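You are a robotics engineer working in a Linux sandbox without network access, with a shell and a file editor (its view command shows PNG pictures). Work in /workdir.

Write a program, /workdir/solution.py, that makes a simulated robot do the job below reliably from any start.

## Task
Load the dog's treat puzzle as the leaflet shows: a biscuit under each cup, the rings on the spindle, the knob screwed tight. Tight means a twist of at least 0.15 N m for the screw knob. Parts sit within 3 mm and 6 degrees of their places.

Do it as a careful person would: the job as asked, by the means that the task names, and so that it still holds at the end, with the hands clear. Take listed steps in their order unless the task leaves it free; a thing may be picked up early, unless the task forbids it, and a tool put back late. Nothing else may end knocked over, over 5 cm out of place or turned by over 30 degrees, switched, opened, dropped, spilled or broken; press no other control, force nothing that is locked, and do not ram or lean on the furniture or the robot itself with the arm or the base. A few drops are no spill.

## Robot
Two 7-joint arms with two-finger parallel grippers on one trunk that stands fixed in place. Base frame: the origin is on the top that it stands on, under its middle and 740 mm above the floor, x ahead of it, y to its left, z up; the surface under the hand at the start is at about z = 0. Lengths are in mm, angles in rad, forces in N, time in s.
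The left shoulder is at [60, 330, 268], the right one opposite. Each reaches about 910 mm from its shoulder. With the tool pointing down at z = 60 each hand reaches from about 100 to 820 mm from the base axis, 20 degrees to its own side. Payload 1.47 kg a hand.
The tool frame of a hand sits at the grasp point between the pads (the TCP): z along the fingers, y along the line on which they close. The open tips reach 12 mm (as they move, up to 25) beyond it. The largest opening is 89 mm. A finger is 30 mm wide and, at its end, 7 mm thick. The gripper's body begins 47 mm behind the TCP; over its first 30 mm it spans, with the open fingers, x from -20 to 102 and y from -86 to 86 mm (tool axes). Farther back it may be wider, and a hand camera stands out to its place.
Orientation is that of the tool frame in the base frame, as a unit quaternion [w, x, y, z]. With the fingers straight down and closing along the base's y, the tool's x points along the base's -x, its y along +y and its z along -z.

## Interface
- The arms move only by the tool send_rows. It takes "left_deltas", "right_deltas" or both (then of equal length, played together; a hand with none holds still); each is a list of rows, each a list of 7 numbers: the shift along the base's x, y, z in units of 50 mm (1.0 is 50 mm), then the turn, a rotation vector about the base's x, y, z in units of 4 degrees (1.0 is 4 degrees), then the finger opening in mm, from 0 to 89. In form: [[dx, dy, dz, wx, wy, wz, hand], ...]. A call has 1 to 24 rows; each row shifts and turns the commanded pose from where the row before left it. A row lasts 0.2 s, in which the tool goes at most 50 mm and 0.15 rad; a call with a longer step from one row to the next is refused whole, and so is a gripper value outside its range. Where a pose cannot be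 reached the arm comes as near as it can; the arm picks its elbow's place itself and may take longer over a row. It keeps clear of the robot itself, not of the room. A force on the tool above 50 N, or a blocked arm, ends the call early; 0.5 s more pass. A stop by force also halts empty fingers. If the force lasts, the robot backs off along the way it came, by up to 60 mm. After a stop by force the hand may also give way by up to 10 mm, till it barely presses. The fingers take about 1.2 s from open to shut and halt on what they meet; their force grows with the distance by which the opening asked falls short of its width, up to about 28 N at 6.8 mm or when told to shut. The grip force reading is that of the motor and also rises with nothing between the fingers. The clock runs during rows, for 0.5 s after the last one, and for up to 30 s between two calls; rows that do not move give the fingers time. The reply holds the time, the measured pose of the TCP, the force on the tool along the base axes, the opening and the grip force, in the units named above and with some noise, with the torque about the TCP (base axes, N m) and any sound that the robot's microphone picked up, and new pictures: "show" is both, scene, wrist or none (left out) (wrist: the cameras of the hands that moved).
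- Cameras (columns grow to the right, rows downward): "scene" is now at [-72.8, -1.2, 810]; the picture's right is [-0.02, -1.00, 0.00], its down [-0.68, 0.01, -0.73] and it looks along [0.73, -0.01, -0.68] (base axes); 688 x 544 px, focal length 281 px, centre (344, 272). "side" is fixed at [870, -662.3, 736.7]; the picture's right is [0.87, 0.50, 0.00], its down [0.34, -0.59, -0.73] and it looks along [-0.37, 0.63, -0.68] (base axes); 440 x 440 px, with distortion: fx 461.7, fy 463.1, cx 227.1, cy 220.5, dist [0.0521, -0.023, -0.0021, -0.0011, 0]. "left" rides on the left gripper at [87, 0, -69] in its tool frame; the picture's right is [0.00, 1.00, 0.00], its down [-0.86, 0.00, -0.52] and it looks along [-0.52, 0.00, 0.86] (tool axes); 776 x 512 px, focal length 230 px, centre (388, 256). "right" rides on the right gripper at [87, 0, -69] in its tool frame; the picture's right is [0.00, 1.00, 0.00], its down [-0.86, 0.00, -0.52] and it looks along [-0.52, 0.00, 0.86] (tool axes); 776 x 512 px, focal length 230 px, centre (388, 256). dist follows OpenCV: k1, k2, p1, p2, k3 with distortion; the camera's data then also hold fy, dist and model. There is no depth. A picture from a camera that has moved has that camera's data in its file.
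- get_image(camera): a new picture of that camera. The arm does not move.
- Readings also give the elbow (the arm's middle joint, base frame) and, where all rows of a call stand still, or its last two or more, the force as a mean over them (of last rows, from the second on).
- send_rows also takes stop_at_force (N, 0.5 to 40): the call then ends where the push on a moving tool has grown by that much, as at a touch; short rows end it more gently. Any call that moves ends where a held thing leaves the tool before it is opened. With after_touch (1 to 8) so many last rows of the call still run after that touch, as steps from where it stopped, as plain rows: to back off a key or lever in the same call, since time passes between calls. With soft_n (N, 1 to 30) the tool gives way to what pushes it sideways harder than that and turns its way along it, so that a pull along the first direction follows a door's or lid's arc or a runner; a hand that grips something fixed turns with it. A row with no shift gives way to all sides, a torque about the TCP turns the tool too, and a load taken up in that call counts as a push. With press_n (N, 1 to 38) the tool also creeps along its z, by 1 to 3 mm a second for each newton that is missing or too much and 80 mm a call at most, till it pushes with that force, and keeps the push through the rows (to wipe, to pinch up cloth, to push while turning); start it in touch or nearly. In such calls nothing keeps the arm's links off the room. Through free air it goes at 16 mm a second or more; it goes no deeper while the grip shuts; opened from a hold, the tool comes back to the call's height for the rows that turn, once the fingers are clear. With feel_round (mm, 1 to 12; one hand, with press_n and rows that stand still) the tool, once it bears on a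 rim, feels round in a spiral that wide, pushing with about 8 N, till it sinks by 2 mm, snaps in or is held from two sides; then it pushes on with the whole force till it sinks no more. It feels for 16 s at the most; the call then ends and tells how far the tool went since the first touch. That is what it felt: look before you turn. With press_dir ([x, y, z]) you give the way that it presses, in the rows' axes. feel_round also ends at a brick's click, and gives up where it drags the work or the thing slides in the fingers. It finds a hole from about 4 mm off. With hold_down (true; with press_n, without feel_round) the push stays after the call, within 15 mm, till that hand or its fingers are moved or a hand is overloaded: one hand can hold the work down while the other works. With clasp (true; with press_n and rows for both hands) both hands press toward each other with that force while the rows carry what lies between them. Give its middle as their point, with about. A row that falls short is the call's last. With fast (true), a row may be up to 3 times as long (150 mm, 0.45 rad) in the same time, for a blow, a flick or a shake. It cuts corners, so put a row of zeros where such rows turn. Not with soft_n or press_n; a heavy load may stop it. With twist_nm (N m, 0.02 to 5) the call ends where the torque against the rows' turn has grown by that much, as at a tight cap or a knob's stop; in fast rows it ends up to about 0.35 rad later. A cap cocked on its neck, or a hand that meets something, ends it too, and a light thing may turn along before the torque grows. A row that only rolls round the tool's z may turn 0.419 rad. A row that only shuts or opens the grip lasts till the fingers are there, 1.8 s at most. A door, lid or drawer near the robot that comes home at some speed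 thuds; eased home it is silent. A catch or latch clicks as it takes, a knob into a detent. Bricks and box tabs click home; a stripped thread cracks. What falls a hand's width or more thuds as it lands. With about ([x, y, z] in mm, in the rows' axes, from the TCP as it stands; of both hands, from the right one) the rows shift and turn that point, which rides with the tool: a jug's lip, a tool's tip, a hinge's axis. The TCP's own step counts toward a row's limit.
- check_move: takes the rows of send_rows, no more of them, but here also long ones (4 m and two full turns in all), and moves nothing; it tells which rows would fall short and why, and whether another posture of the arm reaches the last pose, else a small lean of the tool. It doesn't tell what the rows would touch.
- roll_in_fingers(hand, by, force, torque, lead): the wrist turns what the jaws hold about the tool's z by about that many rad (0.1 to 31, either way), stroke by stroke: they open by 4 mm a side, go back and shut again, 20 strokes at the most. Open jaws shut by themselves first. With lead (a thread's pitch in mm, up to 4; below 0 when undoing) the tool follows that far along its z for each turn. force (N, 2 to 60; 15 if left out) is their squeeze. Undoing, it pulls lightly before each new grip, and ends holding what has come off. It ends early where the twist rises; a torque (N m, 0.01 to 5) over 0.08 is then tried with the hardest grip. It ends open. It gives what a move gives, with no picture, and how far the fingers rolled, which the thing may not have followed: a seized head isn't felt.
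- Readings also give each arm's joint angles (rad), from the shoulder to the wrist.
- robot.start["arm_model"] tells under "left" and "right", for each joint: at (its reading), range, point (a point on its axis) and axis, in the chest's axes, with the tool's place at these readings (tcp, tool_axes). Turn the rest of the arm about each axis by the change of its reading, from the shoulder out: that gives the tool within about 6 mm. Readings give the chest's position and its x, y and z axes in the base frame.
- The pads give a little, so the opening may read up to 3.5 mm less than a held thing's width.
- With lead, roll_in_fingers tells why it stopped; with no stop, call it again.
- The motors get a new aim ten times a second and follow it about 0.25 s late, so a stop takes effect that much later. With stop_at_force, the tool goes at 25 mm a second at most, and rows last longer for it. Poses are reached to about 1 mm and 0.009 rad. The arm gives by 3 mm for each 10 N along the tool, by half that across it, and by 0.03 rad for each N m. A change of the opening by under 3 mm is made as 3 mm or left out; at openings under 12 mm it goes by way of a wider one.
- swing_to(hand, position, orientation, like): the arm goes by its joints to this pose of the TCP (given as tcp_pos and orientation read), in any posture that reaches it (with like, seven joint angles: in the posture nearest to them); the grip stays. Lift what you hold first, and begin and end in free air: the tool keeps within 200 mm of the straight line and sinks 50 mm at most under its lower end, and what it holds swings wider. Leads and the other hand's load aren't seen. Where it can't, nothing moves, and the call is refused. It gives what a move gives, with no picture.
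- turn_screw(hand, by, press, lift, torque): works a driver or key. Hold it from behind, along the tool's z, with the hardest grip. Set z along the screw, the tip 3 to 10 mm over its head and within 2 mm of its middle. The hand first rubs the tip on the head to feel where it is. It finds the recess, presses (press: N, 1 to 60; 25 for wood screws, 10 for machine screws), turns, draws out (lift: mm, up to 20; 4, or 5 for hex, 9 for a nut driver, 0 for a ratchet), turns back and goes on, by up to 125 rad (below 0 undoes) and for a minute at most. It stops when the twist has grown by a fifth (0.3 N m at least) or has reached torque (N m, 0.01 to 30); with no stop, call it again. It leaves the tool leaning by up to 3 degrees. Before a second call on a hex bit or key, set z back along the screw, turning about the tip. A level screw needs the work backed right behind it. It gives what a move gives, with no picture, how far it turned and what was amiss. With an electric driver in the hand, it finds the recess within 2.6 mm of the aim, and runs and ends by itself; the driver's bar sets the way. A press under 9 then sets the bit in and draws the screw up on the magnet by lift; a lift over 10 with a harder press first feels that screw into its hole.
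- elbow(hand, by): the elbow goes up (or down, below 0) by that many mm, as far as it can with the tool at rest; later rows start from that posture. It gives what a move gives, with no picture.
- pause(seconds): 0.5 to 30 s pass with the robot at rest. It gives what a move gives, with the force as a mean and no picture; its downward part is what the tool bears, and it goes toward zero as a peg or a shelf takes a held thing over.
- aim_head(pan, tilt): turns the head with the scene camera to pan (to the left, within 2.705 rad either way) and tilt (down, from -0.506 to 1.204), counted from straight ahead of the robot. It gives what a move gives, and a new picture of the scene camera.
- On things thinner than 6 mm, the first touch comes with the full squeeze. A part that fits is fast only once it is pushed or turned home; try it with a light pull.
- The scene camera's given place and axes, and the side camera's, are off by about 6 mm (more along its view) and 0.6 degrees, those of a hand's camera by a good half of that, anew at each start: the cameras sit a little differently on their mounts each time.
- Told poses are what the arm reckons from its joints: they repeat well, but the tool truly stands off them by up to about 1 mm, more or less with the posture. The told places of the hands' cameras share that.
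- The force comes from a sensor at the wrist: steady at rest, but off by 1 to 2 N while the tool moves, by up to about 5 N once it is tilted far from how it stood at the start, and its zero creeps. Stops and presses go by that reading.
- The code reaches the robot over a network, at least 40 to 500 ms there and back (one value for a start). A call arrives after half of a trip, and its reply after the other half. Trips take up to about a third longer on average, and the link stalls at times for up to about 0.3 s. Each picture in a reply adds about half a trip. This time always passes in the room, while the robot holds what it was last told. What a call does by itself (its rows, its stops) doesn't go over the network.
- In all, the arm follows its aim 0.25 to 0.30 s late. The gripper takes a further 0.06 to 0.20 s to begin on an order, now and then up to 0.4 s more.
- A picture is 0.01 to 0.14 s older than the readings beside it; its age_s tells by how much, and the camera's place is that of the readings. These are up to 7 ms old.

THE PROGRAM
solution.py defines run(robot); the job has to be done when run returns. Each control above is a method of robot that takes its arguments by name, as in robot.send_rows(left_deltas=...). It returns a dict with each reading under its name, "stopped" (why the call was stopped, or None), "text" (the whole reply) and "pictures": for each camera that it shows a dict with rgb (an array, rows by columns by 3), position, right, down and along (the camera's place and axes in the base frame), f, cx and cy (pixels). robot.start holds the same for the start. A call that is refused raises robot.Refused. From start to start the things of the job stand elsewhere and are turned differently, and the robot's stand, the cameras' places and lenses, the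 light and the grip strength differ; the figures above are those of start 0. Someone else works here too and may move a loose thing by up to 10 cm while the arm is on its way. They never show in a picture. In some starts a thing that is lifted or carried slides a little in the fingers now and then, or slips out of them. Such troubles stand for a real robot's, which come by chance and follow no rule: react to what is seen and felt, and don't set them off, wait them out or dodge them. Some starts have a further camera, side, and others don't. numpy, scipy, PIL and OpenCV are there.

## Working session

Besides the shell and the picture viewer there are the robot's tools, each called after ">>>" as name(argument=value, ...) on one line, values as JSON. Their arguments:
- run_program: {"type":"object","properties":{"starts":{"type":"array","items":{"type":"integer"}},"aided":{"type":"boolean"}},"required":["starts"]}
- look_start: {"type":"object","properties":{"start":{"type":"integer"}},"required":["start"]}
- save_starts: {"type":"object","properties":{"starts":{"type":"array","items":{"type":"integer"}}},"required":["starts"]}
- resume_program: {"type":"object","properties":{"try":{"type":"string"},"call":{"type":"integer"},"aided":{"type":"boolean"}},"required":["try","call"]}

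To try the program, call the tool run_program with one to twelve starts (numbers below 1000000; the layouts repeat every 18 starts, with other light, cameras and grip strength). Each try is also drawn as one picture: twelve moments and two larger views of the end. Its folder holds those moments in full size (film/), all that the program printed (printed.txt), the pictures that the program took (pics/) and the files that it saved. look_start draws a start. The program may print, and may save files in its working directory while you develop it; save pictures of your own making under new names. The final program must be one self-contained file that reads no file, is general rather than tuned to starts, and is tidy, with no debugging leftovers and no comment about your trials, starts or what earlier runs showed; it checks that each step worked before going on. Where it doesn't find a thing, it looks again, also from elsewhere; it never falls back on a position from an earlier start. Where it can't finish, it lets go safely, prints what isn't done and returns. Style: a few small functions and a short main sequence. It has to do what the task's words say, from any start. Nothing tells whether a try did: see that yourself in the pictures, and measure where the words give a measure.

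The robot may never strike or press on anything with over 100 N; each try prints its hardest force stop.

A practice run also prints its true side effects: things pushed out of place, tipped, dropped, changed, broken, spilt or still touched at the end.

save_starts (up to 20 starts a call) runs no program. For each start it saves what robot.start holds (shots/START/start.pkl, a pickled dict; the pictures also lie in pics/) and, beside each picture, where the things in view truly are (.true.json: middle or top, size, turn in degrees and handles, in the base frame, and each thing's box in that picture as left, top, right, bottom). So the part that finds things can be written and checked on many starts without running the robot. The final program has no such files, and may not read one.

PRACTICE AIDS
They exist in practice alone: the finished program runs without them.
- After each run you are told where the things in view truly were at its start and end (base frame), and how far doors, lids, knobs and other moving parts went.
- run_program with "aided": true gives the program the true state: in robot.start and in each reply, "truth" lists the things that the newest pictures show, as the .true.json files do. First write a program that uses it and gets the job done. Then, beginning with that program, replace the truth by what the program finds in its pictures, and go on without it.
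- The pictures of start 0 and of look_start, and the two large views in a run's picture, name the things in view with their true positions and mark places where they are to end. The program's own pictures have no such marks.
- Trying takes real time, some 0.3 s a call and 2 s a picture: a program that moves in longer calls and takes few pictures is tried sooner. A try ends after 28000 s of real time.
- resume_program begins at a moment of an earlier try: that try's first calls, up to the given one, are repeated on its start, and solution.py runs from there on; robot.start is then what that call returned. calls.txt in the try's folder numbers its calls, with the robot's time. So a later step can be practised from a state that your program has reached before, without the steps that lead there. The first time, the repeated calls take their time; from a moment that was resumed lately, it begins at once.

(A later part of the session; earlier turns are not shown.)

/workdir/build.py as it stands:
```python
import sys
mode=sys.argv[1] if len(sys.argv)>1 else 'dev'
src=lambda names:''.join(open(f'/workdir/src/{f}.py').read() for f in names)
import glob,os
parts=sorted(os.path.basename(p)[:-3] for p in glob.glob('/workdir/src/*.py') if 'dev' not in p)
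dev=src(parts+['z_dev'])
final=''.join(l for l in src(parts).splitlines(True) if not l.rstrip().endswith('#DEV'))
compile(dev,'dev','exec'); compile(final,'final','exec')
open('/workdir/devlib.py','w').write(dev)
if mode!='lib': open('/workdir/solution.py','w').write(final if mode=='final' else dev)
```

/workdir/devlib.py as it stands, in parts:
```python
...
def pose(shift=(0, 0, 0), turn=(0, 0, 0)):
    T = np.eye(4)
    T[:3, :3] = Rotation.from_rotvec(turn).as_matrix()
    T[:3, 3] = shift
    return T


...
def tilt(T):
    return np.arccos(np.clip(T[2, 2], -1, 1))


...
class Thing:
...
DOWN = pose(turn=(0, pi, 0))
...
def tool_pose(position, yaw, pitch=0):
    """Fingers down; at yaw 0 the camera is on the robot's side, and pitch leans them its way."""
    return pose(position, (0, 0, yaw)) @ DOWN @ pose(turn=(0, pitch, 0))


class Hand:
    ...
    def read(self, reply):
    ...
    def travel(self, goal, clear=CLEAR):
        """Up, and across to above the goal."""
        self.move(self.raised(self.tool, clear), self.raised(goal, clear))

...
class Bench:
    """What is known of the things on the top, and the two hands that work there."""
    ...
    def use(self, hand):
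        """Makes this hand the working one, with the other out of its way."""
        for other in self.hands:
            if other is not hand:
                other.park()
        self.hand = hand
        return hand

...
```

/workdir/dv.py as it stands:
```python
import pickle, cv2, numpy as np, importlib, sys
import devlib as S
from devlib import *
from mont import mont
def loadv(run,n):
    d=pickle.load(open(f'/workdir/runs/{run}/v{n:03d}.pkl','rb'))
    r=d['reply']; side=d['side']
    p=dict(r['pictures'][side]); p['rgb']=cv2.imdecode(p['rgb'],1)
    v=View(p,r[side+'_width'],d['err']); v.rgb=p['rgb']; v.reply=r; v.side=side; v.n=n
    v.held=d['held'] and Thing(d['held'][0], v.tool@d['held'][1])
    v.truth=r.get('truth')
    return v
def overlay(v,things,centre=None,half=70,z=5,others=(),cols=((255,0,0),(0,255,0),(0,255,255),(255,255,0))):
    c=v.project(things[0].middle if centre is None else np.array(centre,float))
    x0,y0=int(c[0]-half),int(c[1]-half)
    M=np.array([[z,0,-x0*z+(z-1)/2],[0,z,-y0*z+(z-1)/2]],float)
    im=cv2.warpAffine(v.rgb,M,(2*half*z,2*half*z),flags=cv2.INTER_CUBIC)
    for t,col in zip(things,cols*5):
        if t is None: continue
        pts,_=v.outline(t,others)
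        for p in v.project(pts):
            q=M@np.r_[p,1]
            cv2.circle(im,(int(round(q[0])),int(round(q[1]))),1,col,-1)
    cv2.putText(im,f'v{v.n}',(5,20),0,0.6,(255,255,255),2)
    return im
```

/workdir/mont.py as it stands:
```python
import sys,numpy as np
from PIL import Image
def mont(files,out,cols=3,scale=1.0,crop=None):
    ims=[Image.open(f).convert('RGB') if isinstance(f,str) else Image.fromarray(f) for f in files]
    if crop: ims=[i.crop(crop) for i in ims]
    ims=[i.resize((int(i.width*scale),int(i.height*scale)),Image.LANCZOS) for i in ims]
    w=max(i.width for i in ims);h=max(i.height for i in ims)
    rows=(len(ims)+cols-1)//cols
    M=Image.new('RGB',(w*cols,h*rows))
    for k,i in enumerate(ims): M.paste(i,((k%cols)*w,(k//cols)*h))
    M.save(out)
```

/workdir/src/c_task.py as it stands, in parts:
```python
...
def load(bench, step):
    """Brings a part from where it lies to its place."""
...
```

```bash
cd /workdir && grep -n -A45 'STEP green cup' runs/014_start9/log.txt | cut -c1-200 | head -60; echo; grep -n -A60 'STEP chew ring (0 0 62' runs/014_start9/log.txt | grep -vE 'calib|   board|   off' | cut -c1-220 | head -24
```

```text
147:STEP green cup (-98 -42 20.60) 0 t 340.10
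148-   locate (v56 v57) green cup [461.86 302.57 3.44] moved [-0.10 -1.55 0.35] tilt 1.38 like (0.62 0.69) TRUE [0.19 2.86 0.57] tilt 0
149-  plan 0.05 left [172.50 0.00] (0.00 14.00) gap 18.20
150-  pre v58 [461.81 303.40 2.93] [-0.03 0.15 -0.69] like 0.68 TRUE [0.19 2.60 1.07] tilt 0
151-  grip 19.60 21.90 [0.91 0.00 55.26] (-0.10 -0.20 0.60)
152-   held v59 [-0.00 0.07 -0.46] [-0.27 -1.13 -0.03] like 0.64 0.64 w 19.60 23.00 TRUE [-0.25 -1.49 -0.67] tilt 1
153-   board v59 [472.36 -93.32 -1.00] [-0.03 0.03 -0.03] like 0.83
154-   off [2.68 -6.51 -21.80] [0.49 -0.14 -0.61]
155-   held v60 [0.01 0.11 -0.28] [-0.24 -0.70 -0.01] like 0.62 0.62 w 19.60 22.20 TRUE [-0.14 -1.51 -1.11] tilt 1
156-   board v60 [472.12 -93.43 -0.89] [-0.03 0.05 0.03] like 0.84
157-   off [0.53 -7.60 -18.30] [0.51 -0.13 -0.61]
158-   held v61 [0.01 0.16 -0.40] [-0.23 -0.35 0.03] like 0.60 0.60 w 19.60 22.30 TRUE [-0.04 -2.23 -0.88] tilt 1
159-   board v61 [472.13 -93.49 -0.77] [-0.03 0.06 -0.00] like 0.80
160-   off [-3.68 -7.15 -5.41] [0.57 0.38 -1.04]
161-   stop stopped in row 15 (left hand): the force on the tool changed by as much as was asked; the  [578.01 -60.62 82.79] (-0.20 -0.40 0.70)
162-  insert gap 7.81 [-2.71 -7.69 -7.81] (-0.20 -0.40 0.70) 19.60 22.80
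163-  felt ()
164-   stop stopped in row 3 (left hand): the force on the tool changed by as much as was asked; the c [577.11 -58.32 82.59] (-0.30 -2.60 1.00)
165-  insert gap 7.61 [0.10 -0.10 -7.61] (-0.30 -2.60 1.00) 19.60 23.20
166-   held v62 [0.02 -0.16 -0.08] [-0.25 -0.67 0.48] like 0.56 0.56 w 19.60 22.60 TRUE [0.08 -2.18 -1.88] tilt 1
167-   board v62 [472.30 -93.51 -0.94] [-0.08 0.03 0.02] like 0.80
168-   off [-2.78 -11.16 0.44] [0.40 -0.24 -0.34]
169-   held v63 [0.02 -0.17 -0.30] [-0.20 -0.60 0.39] like 0.60 0.60 w 19.60 22.30 TRUE [0.01 -2.97 -1.94] tilt 1
170-   board v63 [472.20 -93.58 -0.73] [-0.03 0.04 -0.05] like 0.78
171-   off [-2.20 -8.63 0.71] [0.35 0.25 -0.45]
172-   held v64 [0.02 -0.19 -0.14] [-0.20 -0.55 0.36] like 0.57 0.57 w 19.60 21.90 TRUE [0.02 -2.97 -1.94] tilt 1
173-   board v64 [472.20 -93.58 -0.76] [-0.04 0.05 0.01] like 0.77
174-   off [-2.20 -8.61 0.67] [0.35 0.25 -0.44]
175-   stop stopped in row 10 (left hand): the force on the tool changed by as much as was asked; the  [578.11 -59.62 82.49] (-0.10 -0.30 0.70)
176-  insert gap 7.49 [-2.74 -8.81 -7.49] (-0.10 -0.30 0.70) 19.60 22.20
177-  felt ()
178-   stop stopped in row 4 (left hand): the force on the tool changed by as much as was asked; the c [578.11 -58.72 81.79] (-1.10 -2.50 1.50)
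179-  insert gap 6.79 [-0.90 0.50 -6.79] (-1.10 -2.50 1.50) 19.60 22.30
180-   held v65 [0.02 0.06 0.09] [-0.24 -0.83 0.46] like 0.59 0.59 w 19.60 22.20 TRUE [0.37 -2.03 -2.64] tilt 1
181-   board v65 [472.09 -93.57 -0.96] [-0.05 0.02 0.03] like 0.80
182-   off [-3.76 -11.60 1.20] [0.52 -0.12 0.14]
183-   held v66 [0.02 0.03 -0.06] [-0.19 -0.78 0.57] like 0.59 0.59 w 19.60 22.60 TRUE [-0.32 -2.45 -1.68] tilt 1
184-   board v66 [472.26 -93.62 -0.75] [-0.07 0.03 0.01] like 0.80
185-   off [-3.87 -10.74 1.43] [0.22 -0.02 0.10]
186-   held v67 [0.02 0.02 -0.51] [-0.21 -1.24 0.81] like 0.60 0.60 w 19.60 22.30 TRUE [0.35 -1.63 -1.69] tilt 1
187-   board v67 [472.34 -93.35 -0.75] [-0.07 0.04 0.00] like 0.80
188-   off [-3.74 -9.53 1.44] [0.25 -0.04 -0.38]
189-   stop stopped in row 11 (left hand): the force on the tool changed by as much as was asked; the  [578.41 -59.42 81.69] (-0.10 -0.80 0.60)
190-  insert gap 6.67 [-2.92 -8.70 -6.67] (-0.10 -0.80 0.60) 19.60 22.60
191-  felt ()
192-   stop stopped in row 3 (left hand): the force on the tool changed by as much as was asked; the c [576.91 -58.72 81.29] (-0.40 -0.60 1.10)
--
198:STEP green cup (-98 -42 20.60) 1 t 486.50
199-   locate (v70 v71) green cup [462.24 306.37 4.06] moved [0.11 -0.91 -9.37] tilt 1.05 like (0.67 0.71) TRUE [0.66 2.20 -0.05] tilt 0
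200-  plan 0.10 left [172.50 0.00] (0.00 14.00) gap 14.63
201-  pre v72 [462.40 307.04 3.01] [0.01 0.11 -0.59] like 0.70 TRUE [0.60 1.97 0.99] tilt 0
202-  grip 19.60 22.00 [0.57 0.00 55.18] (0.00 0.00 0.70)
203-   held v73 [-0.01 -0.07 -0.91] [-0.20 -0.57 -0.20] like 0.61 0.61 w 19.60 22.50 TRUE [-0.87 0.45 0.60] tilt 0
204-   board v73 [472.10 -91.36 -1.75] [-0.03 -0.14 -0.68] like 0.59
205-   off [1.00 1.35 -34.52] [0.12 -0.07 -0.76]
206-   held v74 [-0.01 -0.09 -0.88] [-0.12 -0.39 -0.25] like 0.57 0.57 w 19.60 22.10 TRUE [-0.40 0.57 0.74] tilt 0
207-   board v74 [471.85 -91.30 -1.30] [-0.01 -0.08 0.14] like 0.55
208-   off [-0.98 0.33 -1.30] [0.10 -0.08 0.38]
209-   held v75 [-0.01 -0.09 -0.89] [-0.15 -0.47 -0.26] like 0.60 0.60 w 19.60 22.50 TRUE [-0.33 0.51 0.66] tilt 0
210-   board v75 [471.73 -91.22 -1.29] [-0.01 -0.08 -0.04] like 0.55

299:STEP chew ring (0 0 62.50) 0 t 737.20
300-   locate (v109 v110) chew ring [456.00 162.67 3.54] moved [1.84 1.46 0.22] tilt 0.64 like (0.81 0.82) TRUE [-0.05 0.38 0.46] tilt 0
301-  plan 5.92 right [232.50 0.00] (16.00 7.00) gap 3.69
302-  pre v111 [456.09 162.56 3.78] [0.02 -0.03 0.25] like 0.81 TRUE [-0.09 0.44 0.22] tilt 0
303-   stop stopped in row 18 (right hand): the force on the tool changed by as much as was asked; the [465.90 175.64 35.57] (1.20 0.40 1.20)
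304-TROUBLE the fingers met something beside the chew ring
306-   locate (v112 v113) chew ring [476.18 -91.71 58.40] moved [2.11 0.91 -3.97] tilt 19.96 like (0.00 0.00) TRUE [-5.22 -1.41 -19.03] tilt 0
307:STEP chew ring (0 0 62.50) 1 t 763.30
308-   locate (v114 v115) chew ring [455.85 162.69 3.67] moved [-0.22 0.09 0.14] tilt 1.12 like (0.82 0.82) TRUE [0.06 0.39 0.33] tilt 0
309-  plan 5.98 right [232.50 0.00] (16.00 7.00) gap 3.62
310-  pre v116 [456.00 162.53 3.88] [-0.00 -0.03 0.23] like 0.83 TRUE [-0.00 0.47 0.12] tilt 0
311-   stop stopped in row 17 (right hand): the force on the tool changed by as much as was asked; the [465.50 175.94 35.77] (0.70 0.50 1.70)
312-TROUBLE the fingers met something beside the chew ring
314-   locate (v117 v118) chew ring [476.44 -91.89 58.74] moved [2.43 0.54 -3.94] tilt 19.03 like (0.00 0.00) TRUE [-5.38 -1.34 -19.41] tilt 0
315:STEP chew ring (0 0 62.50) 2 t 789.40
316-   locate (v119 v120) chew ring [455.82 162.62 3.47] moved [-0.18 0.05 -0.18] tilt 1.15 like (0.81 0.82) TRUE [0.06 0.43 0.53] tilt 0
317-  plan 5.99 right [232.50 0.00] (16.00 7.00) gap 3.62
318-  pre v121 [456.07 162.50 3.70] [0.06 -0.06 0.27] like 0.83 TRUE [-0.07 0.50 0.30] tilt 0
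319-   stop stopped in row 17 (right hand): the force on the tool changed by as much as was asked; the [465.90 174.54 35.37] (1.20 0.50 0.80)
320-TROUBLE the fingers met something beside the chew ring
322-   locate (v122 v123) chew ring [476.45 -92.98 59.10] moved [2.45 -0.63 -3.28] tilt 20.43 like (0.00 0.00) TRUE [-4.85 -1.58 -19.72] tilt 0
323:STEP chew ring (0 0 62.50) 3 t 815.70
324-   locate (v124 v125) chew ring [455.92 162.94 3.32] moved [-0.08 0.39 -0.11] tilt 1.48 like (0.80 0.84) TRUE [0.02 0.20 0.68] tilt 0
325-  plan 5.85 right [232.50 0.00] (16.00 7.00) gap 3.76
```

```bash
cd /workdir && cat > t1.py <<'E'
from dv import *
for n in (59,60,61,63,73,74):
    v=loadv('014_start9',n); r=v.reply
    print(n,v.tool[:3,3],np.degrees(np.arctan2(-v.tool[0,1],v.tool[1,1])).round(0),np.degrees(tilt(v.tool@DOWN)).round(1),r['left_joint angles'] if 'left_joint angles' in r else [k for k in r], r['left_elbow'], r['right_tcp_pos'])
st=pickle.load(open('shots/9/start.pkl','rb'))
for s in ('left','right'): print([j['range'] for j in st['arm_model'][s]['joints']] if 'joints' in st['arm_model'][s] else st['arm_model'][s])
ims=[]
tray=Thing('parts tray',pose((503.3,274.6,0),(0,0,radians(94))))
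for run,n,c in (('014_start9',109,(456,163,10)),('014_start9',111,(456,163,10)),('014_start4',116,(516,163,10))):
    v=loadv(run,n); ims.append(overlay(v,[Thing('chew ring',pose(np.array(c)-(0,0,6)))]+([tray] if run[-1]=='9' else []),half=130,z=2))
mont(ims,'view/a.png',3)
E
python3 t1.py; grep -n "fall\|short\|reach" runs/014_start9/calls.txt | head -5; sed -n 150,156p runs/014_start9/calls.txt | cut -c1-250
```

```text
59 [572.85 -61.69 109.6 ] 145.0 0.5 [3.063, -1.323, -1.646, 1.281, -1.307, 1.569, 0.578] [348.2, 300.0, 336.1] [431.6, -418.5, 229.6]
60 [574.74 -60.65 106.17] 145.0 0.5 [3.061, -1.346, -1.627, 1.276, -1.335, 1.581, 0.576] [350.0, 301.0, 331.1] [431.6, -418.5, 229.6]
61 [578.98 -61.16  93.39] 145.0 0.5 [3.061, -1.377, -1.621, 1.276, -1.375, 1.573, 0.586] [351.0, 301.1, 321.9] [431.6, -418.5, 229.6]
63 [577.57 -59.83  87.33] 145.0 0.2 [3.056, -1.412, -1.592, 1.286, -1.414, 1.593, 0.583] [352.9, 302.1, 314.1] [431.7, -418.4, 229.6]
73 [574.53 -68.7  121.78] 149.0 0.1 [1.124, 0.853, -0.724, 1.29, 0.564, 1.203, -0.169] [198.1, 122.9, 431.1] [431.6, -418.5, 229.6]
74 [576.2  -67.38  88.92] 148.0 0.1 [1.11, 0.89, -0.693, 1.316, 0.578, 1.136, -0.199] [202.0, 118.2, 420.9] [431.6, -418.5, 229.6]
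{'at': [1.0657, -0.38554, -0.38397, 2.05443, -0.14259, 1.44688, -2.41623], 'range': [[-3.05433, 3.05433], [-2.02458, 2.05949], [-3.05433, 3.05433], [-0.05236, 3.15905], [-3.05433, 3.05433], [-1.65806, 3.10669], [-3.05433, 3.05433]], 'point': [[60.0, 330.0, 0.0], [60.0, 330.0, 0.0], [6.7, 426.4, 271.5], [45.7, 396.5, 289.8], [314.5, 173.0, 324.1], [314.5, 173.0, 324.1], [371.4, 122.5, 227.2]], 'axis': [[0.0, 0.0, -1.0], [0.8751, 0.4839, 0.0], [0.1819, -0.3291, -0.9266], [0.6435, 0.7524, -0.1408], [-0.7428, 0.6582, 0.1223], [0.6632, 0.7484, 0.0002], [-0.0011, 0.0007, 1.0]], 'slides': [False, False, False, False, False, False, False], 'tcp': [371.6, 122.4, 77.4], 'tool_axes': [[-1.0, -0.0002, -0.0011], [-0.0002, 1.0, -0.0007], [0.0011, -0.0007, -1.0]]}
{'at': [1.25192, -0.80634, -0.73897, 2.28935, -0.50876, 1.51547, -2.42182], 'range': [[-3.05433, 3.05433], [-2.02458, 2.05949], [-3.05433, 3.05433], [-0.05236, 3.15905], [-3.05433, 3.05433], [-1.65806, 3.10669], [-3.05433, 3.05433]], 'point': [[60.0, -330.0, 0.0], [60.0, -330.0, 0.0], [-6.3, -530.8, 202.8], [35.7, -516.4, 230.8], [320.6, -317.0, 280.0], [320.6, -317.0, 280.0], [377.8, -266.8, 183.0]], 'axis': [[0.0, 0.0, 1.0], [-0.9496, 0.3134, 0.0], [-0.2262, -0.6854, 0.6922], [-0.5559, 0.6744, 0.4861], [0.7511, 0.658, -0.054], [-0.659, 0.7522, -0.0003], [0.0011, 0.0006, -1.0]], 'slides': [False, False, False, False, False, False, False], 'tcp': [378.0, -266.8, 33.2], 'tool_axes': [[-1.0, 0.0002, -0.0011], [0.0002, 1.0, 0.0006], [0.0011, 0.0006, -1.0]]}
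150 293.6 s send_rows
151 294.8 s send_rows
152 299.3 s send_rows
153 300.7 s send_rows
154 303.9 s send_rows
155 304.6 s send_rows
156 305.9 s send_rows
```

View /workdir/view/a.png

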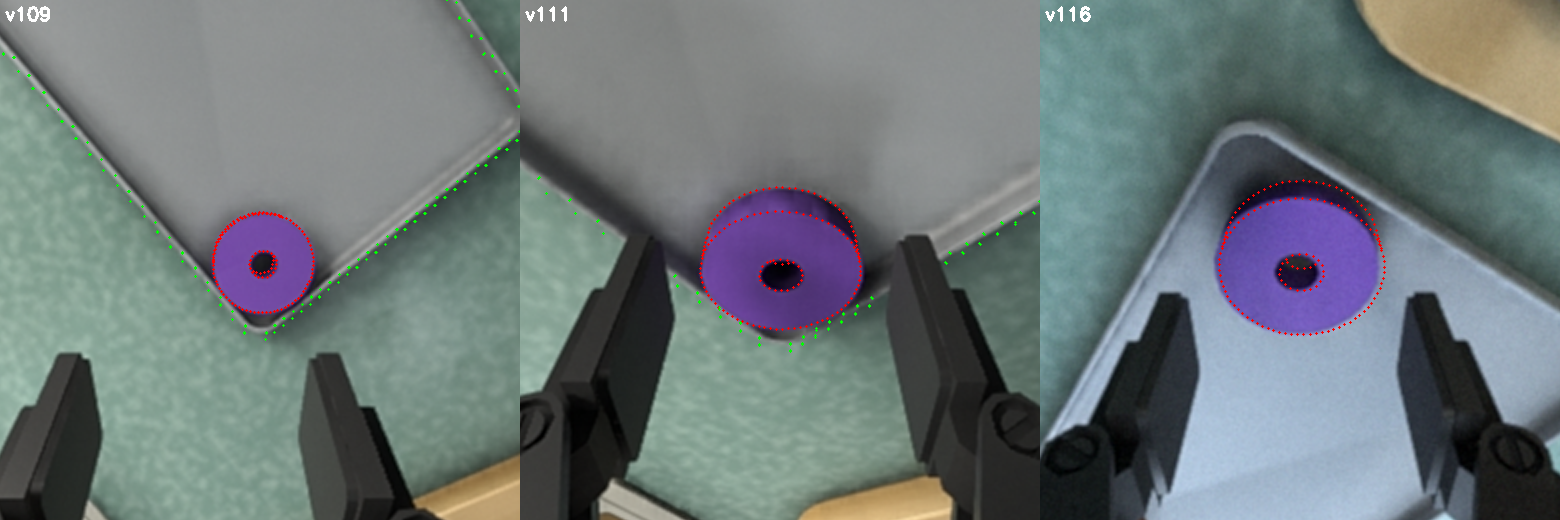

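```bash
cd /workdir && cat > t2.py <<'E'
import pickle,glob,sys,numpy as np
np.set_printoptions(precision=2,suppress=True,linewidth=200)
for f in sorted(glob.glob(f'runs/{sys.argv[1]}/v*.pkl'))[int(sys.argv[2]):int(sys.argv[3])]:
    d=pickle.load(open(f,'rb')); r=d['reply']; s=d['side']
    if s==sys.argv[4]: print(f[-7:-4],np.array(r[s+'_tcp_pos']).round(),np.array(r[s+'_joint angles']),np.array(r[s+'_elbow']).round())
E
python3 t2.py 014_start9 0 76 left; python3 - <<'E'
import pickle,glob,numpy as np
np.set_printoptions(precision=2,suppress=True,linewidth=200)
for d in sorted(glob.glob('/workdir/runs/007*'))+['/workdir/runs/014_start4','/workdir/runs/014_start9']:
    J={'left':[],'right':[]}
    for f in sorted(glob.glob(d+'/v*.pkl')):
        x=pickle.load(open(f,'rb')); J[x['side']].append(x['reply'][x['side']+'_joint angles'])
    print(d[-11:],*[(np.min(J[s],0)[[0,2,4,6]],np.max(J[s],0)[[0,2,4,6]]) for s in J])
E
```

```text
001 [499. -50. 190.] [ 1.    0.43 -0.35  1.61  0.16  1.13 -1.31] [165. 200. 514.]
002 [475. -88. 146.] [ 1.19  0.53 -0.5   1.63  0.28  1.05 -0.26] [152. 165. 498.]
003 [469. -88. 190.] [ 1.37  0.53 -0.73  1.58  0.37  1.18  0.74] [130. 159. 502.]
004 [466. -94. 146.] [ 1.48  0.64 -0.86  1.64  0.53  1.11  1.52] [118. 133. 483.]
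005 [462. 268. 195.] [ 1.26 -0.78 -1.04  2.58 -0.99  0.87  0.72] [ 46. 522. 495.]
050 [467. 241.  86.] [ 1.92 -0.54 -1.69  2.37 -0.74  0.85  0.63] [162. 458. 516.]
051 [ 370. -120.  122.] [ 3.06 -0.99 -1.75  1.8  -1.02  1.3   0.88] [313. 298. 422.]
052 [ 366. -120.   86.] [ 3.06 -1.   -1.8   1.87 -1.1   1.2   0.94] [317. 299. 416.]
053 [ 366. -118.   86.] [ 3.06 -1.   -1.8   1.88 -1.1   1.2   0.94] [317. 300. 416.]
054 [ 369. -116.  151.] [ 2.77 -1.02 -1.56  2.12 -1.34  1.04  0.77] [312. 372. 421.]
055 [369. -30. 150.] [ 2.43 -1.03 -1.43  2.36 -1.34  1.03  0.8 ] [281. 451. 426.]
056 [403. 346. 150.] [ 1.14 -1.32 -1.14  2.78 -1.36  1.26  0.91] [-14. 603. 360.]
057 [404. 268. 150.] [ 1.36 -1.27 -1.15  2.77 -1.36  1.21  0.92] [ 50. 607. 376.]
058 [461. 303.  86.] [ 1.71 -1.13 -1.5   2.37 -1.21  1.3   0.77] [148. 584. 396.]
059 [572. -62. 110.] [ 3.06 -1.32 -1.65  1.28 -1.31  1.57  0.58] [348. 300. 336.]
060 [574. -61. 106.] [ 3.06 -1.35 -1.63  1.28 -1.33  1.58  0.58] [350. 301. 331.]
061 [578. -61.  94.] [ 3.06 -1.38 -1.62  1.28 -1.38  1.57  0.59] [351. 301. 322.]
062 [577. -57.  88.] [ 3.05 -1.41 -1.59  1.28 -1.41  1.6   0.57] [353. 304. 313.]
063 [576. -60.  88.] [ 3.06 -1.41 -1.59  1.29 -1.41  1.59  0.58] [353. 302. 314.]
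064 [576. -60.  88.] [ 3.06 -1.41 -1.59  1.29 -1.41  1.59  0.58] [353. 302. 314.]
065 [578. -57.  87.] [ 3.05 -1.39 -1.62  1.28 -1.38  1.57  0.56] [352. 304. 318.]
066 [578. -58.  87.] [ 3.06 -1.39 -1.62  1.28 -1.38  1.57  0.56] [352. 302. 318.]
067 [578. -59.  87.] [ 3.06 -1.39 -1.62  1.28 -1.38  1.57  0.57] [352. 301. 318.]
068 [532. -76. 151.] [ 2.77 -1.28 -1.54  1.8  -1.51  1.28  0.76] [340. 381. 354.]
069 [528.   9. 150.] [ 2.5  -1.27 -1.48  2.02 -1.52  1.27  0.83] [314. 455. 360.]
070 [403. 349. 150.] [ 1.21 -1.48 -1.15  2.78 -1.43  1.43  0.94] [  2. 618. 316.]
071 [404. 271. 150.] [ 1.43 -1.44 -1.17  2.77 -1.43  1.38  0.94] [ 67. 622. 328.]
072 [461. 307.  87.] [ 1.72 -1.31 -1.46  2.36 -1.31  1.46  0.81] [153. 601. 350.]
073 [573. -69. 122.] [ 1.12  0.85 -0.72  1.29  0.56  1.2  -0.17] [198. 123. 431.]
074 [575. -68.  89.] [ 1.11  0.89 -0.69  1.32  0.58  1.14 -0.2 ] [202. 118. 421.]
075 [575. -68.  89.] [ 1.11  0.89 -0.69  1.32  0.58  1.14 -0.19] [202. 118. 421.]
076 [531. -75. 150.] [ 1.38  0.49 -0.74  1.88  0.57  0.6  -0.38] [128. 167. 508.]
/007_start0 (array([ 0.72, -2.24, -1.11, -1.7 ]), array([ 3.06, -0.01,  0.6 ,  1.62])) (array([ 0.5 , -2.24, -0.85, -1.46]), array([ 2.88, -0.31,  0.36,  1.38]))
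/007_start1 (array([ 0.52, -0.43, -0.14, -1.13]), array([0.84, 0.24, 0.08, 1.66])) (array([ 0.87, -2.15, -0.88, -1.38]), array([ 2.94, -0.47,  0.41,  1.41]))
007_start10 (array([ 0.16, -0.85, -0.34, -2.1 ]), array([1.28, 0.73, 0.45, 1.82])) (array([ 0.64, -2.07, -0.58, -1.28]), array([ 1.83, -0.43,  0.59,  1.64]))
007_start11 (array([ 0.42, -0.45, -0.15, -1.12]), array([0.97, 0.33, 0.2 , 1.79])) (array([ 0.81, -2.28, -1.01, -1.48]), array([ 2.91, -0.46,  0.7 ,  1.4 ]))
007_start12 (array([ 0.15, -0.17, -0.29, -1.02]), array([0.69, 0.62, 0.02, 1.77])) (array([ 0.38, -0.96, -0.32, -1.49]), array([ 1.23, -0.2 ,  0.62,  1.35]))
/007_start3 (array([ 0.56, -0.89, -0.41, -1.17]), array([1.28, 0.17, 0.45, 1.67])) (array([ 1.01, -2.18, -1.19, -1.37]), array([ 3.07, -0.49,  0.35,  1.5 ]))
/007_start4 (array([ 0.72, -1.24, -0.49, -1.22]), array([ 1.59, -0.05,  0.57,  1.63])) (array([ 1.  , -2.23, -1.11, -1.41]), array([ 3.03, -0.45,  0.3 ,  1.42]))
/007_start5 (array([ 0.18, -0.82, -0.36, -1.93]), array([1.21, 0.64, 0.51, 1.65])) (array([ 1.06, -2.25, -1.15, -1.44]), array([ 3.05, -0.53,  0.41,  1.34]))
/007_start6 (array([ 0.75, -2.32, -1.07, -1.57]), array([ 3.01, -0.04,  0.67,  1.63])) (array([ 0.99, -2.26, -1.2 , -1.39]), array([ 3.01, -0.41,  0.28,  1.43]))
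/007_start7 (array([ 0.56, -0.61, -0.21, -1.16]), array([0.96, 0.18, 0.26, 1.62])) (array([ 0.61, -0.93, -0.41, -1.51]), array([ 1.27, -0.21,  0.54,  1.3 ]))
/007_start8 (array([ 0.54, -0.53, -0.19, -1.15]), array([0.92, 0.2 , 0.11, 1.7 ])) (array([ 0.54, -0.89, -0.28, -1.34]), array([ 1.23, -0.12,  0.52,  1.52]))
/007_start9 (array([ 0.72, -2.28, -1.31, -1.22]), array([ 3.06, -0.01,  0.51,  1.69])) (array([ 0.99, -2.3 , -1.  , -1.43]), array([ 3.06, -0.48,  0.6 ,  1.45]))
/014_start4 (array([ 0.76, -2.56, -1.23, -1.3 ]), array([ 3.04, -0.35,  0.76,  1.49])) (array([ 0.98, -2.05, -1.41, -1.41]), array([ 3.02, -0.46,  0.28,  1.43]))
/014_start9 (array([ 0.64, -2.02, -1.52, -1.31]), array([ 3.06, -0.35,  0.58,  1.52])) (array([ 0.56, -2.17, -0.97, -1.43]), array([ 2.63, -0.49,  0.6 ,  1.46]))
```

```bash
cd /workdir && python3 build.py lib && cp devlib.py solution.py && cat >> solution.py <<'E'
def run(robot):
    b=Bench(robot); from PIL import Image
    for pan in (2.6,-2.6):
        r=robot.aim_head(pan=pan,tilt=0.5); Image.fromarray(r['pictures']['scene']['rgb']).save(f'back{int(pan)}.png')
    def show(h,tag):
        r=h.reply; print(tag,h.tool[:3,3].round(1),np.array(r[h.side+'_joint angles']).round(2),np.array(r[h.side+'_elbow']).round(),r['clock'])
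    h=b.use(b.hands[0])
    for p,yaw in (((470,-90,150),130),((430,370,150),180),((370,-120,150),130),((430,240,150),200),((600,-100,150),145),((430,180,150),110),((380,-30,150),220)):
        h.travel(tool_pose(p,radians(yaw))); show(h,'at')
        h.read(robot.elbow(hand='left',by=200)); show(h,'   up')
    print(h.reply['text'].split('head pan')[1].split('\n')[1:])
    h=b.use(b.hands[1])
    for p,yaw in (((470,-90,150),130),((430,-370,150),180),((370,50,150),130),((430,-290,150),200),((600,30,150),145)):
        h.travel(tool_pose(p,-radians(yaw))); show(h,'at')
        h.read(robot.elbow(hand='right',by=200)); show(h,'   up')
E
python3 - <<'E'
import pickle,glob,numpy as np
E=[]
for f in glob.glob('/workdir/runs/0[01][74]*/v*.pkl'):
    x=pickle.load(open(f,'rb')); E.append(x['reply'][x['side']+'_elbow'])
print(np.min(E,0),np.max(E,0))
E
```

```text
[ -76.1 -610.   313.1] [352.9 622.  565. ]
```

>>> run_program(starts=[9])

```text
start 9: the program ran to its end; ended at 67 s after 28 calls; force stops 0; side effects: none; picture: runs/015_start9/film.png
truly, at the start (base frame, mm): puzzle board middle [473.0, -93.0, 46.0], turned 171.0 degrees; marrow biscuit middle [532.0, -428.0, 14.0], turned 93.0 degrees; red puzzle cup middle [426.0, 89.0, 24.0], turned 172.0 degrees; marrow biscuit middle [529.0, -378.0, 14.0], turned 93.0 degrees; yellow puzzle cup middle [467.0, 241.0, 28.0], turned 114.0 degrees; marrow biscuit middle [526.0, -329.0, 14.0], turned 93.0 degrees; green puzzle cup middle [462.0, 306.0, 28.0], turned 79.0 degrees; marrow biscuit middle [523.0, -279.0, 14.0], turned 93.0 degrees; blue puzzle cup middle [455.0, 369.0, 28.0], turned 119.0 degrees; ring biscuit middle [458.0, -398.0, 10.0], turned 93.0 degrees; chew ring middle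 [456.0, 163.0, 10.0], turned 8.0 degrees; ring biscuit middle [453.0, -318.0, 10.0], turned 93.0 degrees; chew ring middle [541.0, 273.0, 10.0], turned 94.0 degrees; screw knob middle [535.0, 359.0, 18.0], turned 94.0 degrees; treat tray middle [487.0, -356.0, 7.0], turned 93.0 degrees; leaflet middle [197.0, -62.0, 133.0], turned 89.0 degrees
truly, at the end (base frame, mm): puzzle board middle [473.0, -93.0, 46.0], turned 171.0 degrees; marrow biscuit middle [532.0, -428.0, 14.0], turned 93.0 degrees; red puzzle cup middle [426.0, 89.0, 24.0], turned 172.0 degrees; marrow biscuit middle [529.0, -378.0, 14.0], turned 93.0 degrees; yellow puzzle cup middle [467.0, 241.0, 28.0], turned 114.0 degrees; marrow biscuit middle [526.0, -329.0, 14.0], turned 93.0 degrees; green puzzle cup middle [462.0, 306.0, 28.0], turned 79.0 degrees; marrow biscuit middle [523.0, -279.0, 14.0], turned 93.0 degrees; blue puzzle cup middle [455.0, 369.0, 28.0], turned 119.0 degrees; ring biscuit middle [458.0, -398.0, 10.0], turned 93.0 degrees; chew ring middle [456.0, 163.0, 10.0], turned 8.0 degrees; ring biscuit middle [453.0, -318.0, 10.0], turned 93.0 degrees; chew ring middle [541.0, 273.0, 10.0], turned 94.0 degrees; screw knob middle [535.0, 359.0, 18.0], turned 94.0 degrees; parts tray middle [504.0, 277.0, 7.0], turned 94.0 degrees; iron heat dial middle [663.0, 752.0, 199.0], turned to 0.0 degrees (shut 0.0, open 270.0)
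truly, parts that move: iron heat dial turns from 0 (shut) to 270 (open) degrees: 0 at the start, 0 to 0 on the way, 0 at the end
at [469.3 -89.  150.4] [ 1.07  0.48 -0.33  1.65  0.18  1.05 -0.18] [161. 180. 505.] 17.4
   up [469.1 -89.  150.6] [ 1.07  0.48 -0.33  1.65  0.18  1.04 -0.19] [160. 181. 505.] 18.2
at [429.1 370.5 150.3] [ 0.65 -0.3  -0.75  2.5  -0.26  0.88  0.1 ] [ 42. 388. 559.] 21.6
   up [428.9 370.4 150.3] [ 0.37 -0.25 -0.47  2.51 -0.15  0.87  0.01] [ 44. 362. 564.] 22.7
at [ 371.8 -119.4  150.9] [ 0.87  0.33  0.11  1.84 -0.04  0.97  0.12] [149. 216. 528.] 26.9
   up [ 371.7 -119.4  150.8] [ 0.87  0.33  0.11  1.84 -0.04  0.97  0.12] [149. 216. 528.] 27.8
at [429.2 240.5 150.4] [ 0.45 -0.2  -0.21  2.49 -0.06  0.85  0.64] [ 57. 343. 565.] 30.6
   up [429.  240.1 150.3] [ 0.45 -0.2  -0.21  2.49 -0.06  0.85  0.64] [ 57. 343. 565.] 31.4
at [ 600.6 -100.1  149.6] [ 0.67  0.92  0.01  0.9  -0.    1.33  0.06] [267. 166. 405.] 34.2
   up [ 600.7 -100.5  150.1] [ 0.67  0.91  0.01  0.91 -0.    1.32  0.06] [267. 166. 406.] 35.2
at [429.3 180.2 149.4] [ 0.39 -0.13 -0.    2.43 -0.01  0.84 -0.83] [ 72. 325. 565.] 37.9
   up [429.5 180.2 149.6] [ 0.39 -0.13 -0.    2.42 -0.01  0.85 -0.82] [ 72. 325. 565.] 38.8
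at [380.4 -29.6 150.3] [ 0.59  0.14  0.27  2.11 -0.05  0.9   1.59] [127. 269. 551.] 42.4
   up [380.3 -29.5 150.1] [ 0.59  0.13  0.27  2.12 -0.05  0.9   1.58] [127. 269. 552.] 43.2
[]
at [470.  -89.2 149.2] [ 0.88  0.12 -0.36  2.15  0.05  0.88 -0.38] [ 127. -278.  553.] 50.0
   up [469.9 -89.3 150.3] [ 0.88  0.12 -0.36  2.15  0.05  0.88 -0.38] [ 127. -278.  553.] 50.9
at [ 429.3 -370.8  150.3] [ 0.56 -0.28 -0.66  2.51 -0.22  0.87  0.06] [  43. -379.  561.] 53.2
   up [ 430.1 -369.9  149.8] [ 0.56 -0.27 -0.66  2.5  -0.22  0.87  0.06] [  44. -378.  561.] 54.1
at [370.2  48.8 150.2] [ 1.08  0.16 -0.2   2.09  0.04  0.9  -0.  ] [ 115. -250.  549.] 57.9
   up [370.2  48.9 150.3] [ 1.08  0.16 -0.2   2.09  0.04  0.9  -0.  ] [ 115. -250.  549.] 58.8
at [ 429.3 -287.8  149.5] [ 0.66 -0.26 -0.54  2.52 -0.18  0.85  0.6 ] [  51. -371.  563.] 62.1
   up [ 429.2 -288.   149.6] [ 0.66 -0.26 -0.54  2.52 -0.18  0.85  0.6 ] [  51. -371.  563.] 63.0
at [600.1  29.1 150.1] [ 0.76  0.7  -0.26  1.28  0.18  1.18 -0.12] [ 235. -183.  458.] 66.6
   up [600.1  29.1 150.1] [ 0.76  0.7  -0.26  1.28  0.18  1.18 -0.12] [ 235. -183.  458.] 67.4
```

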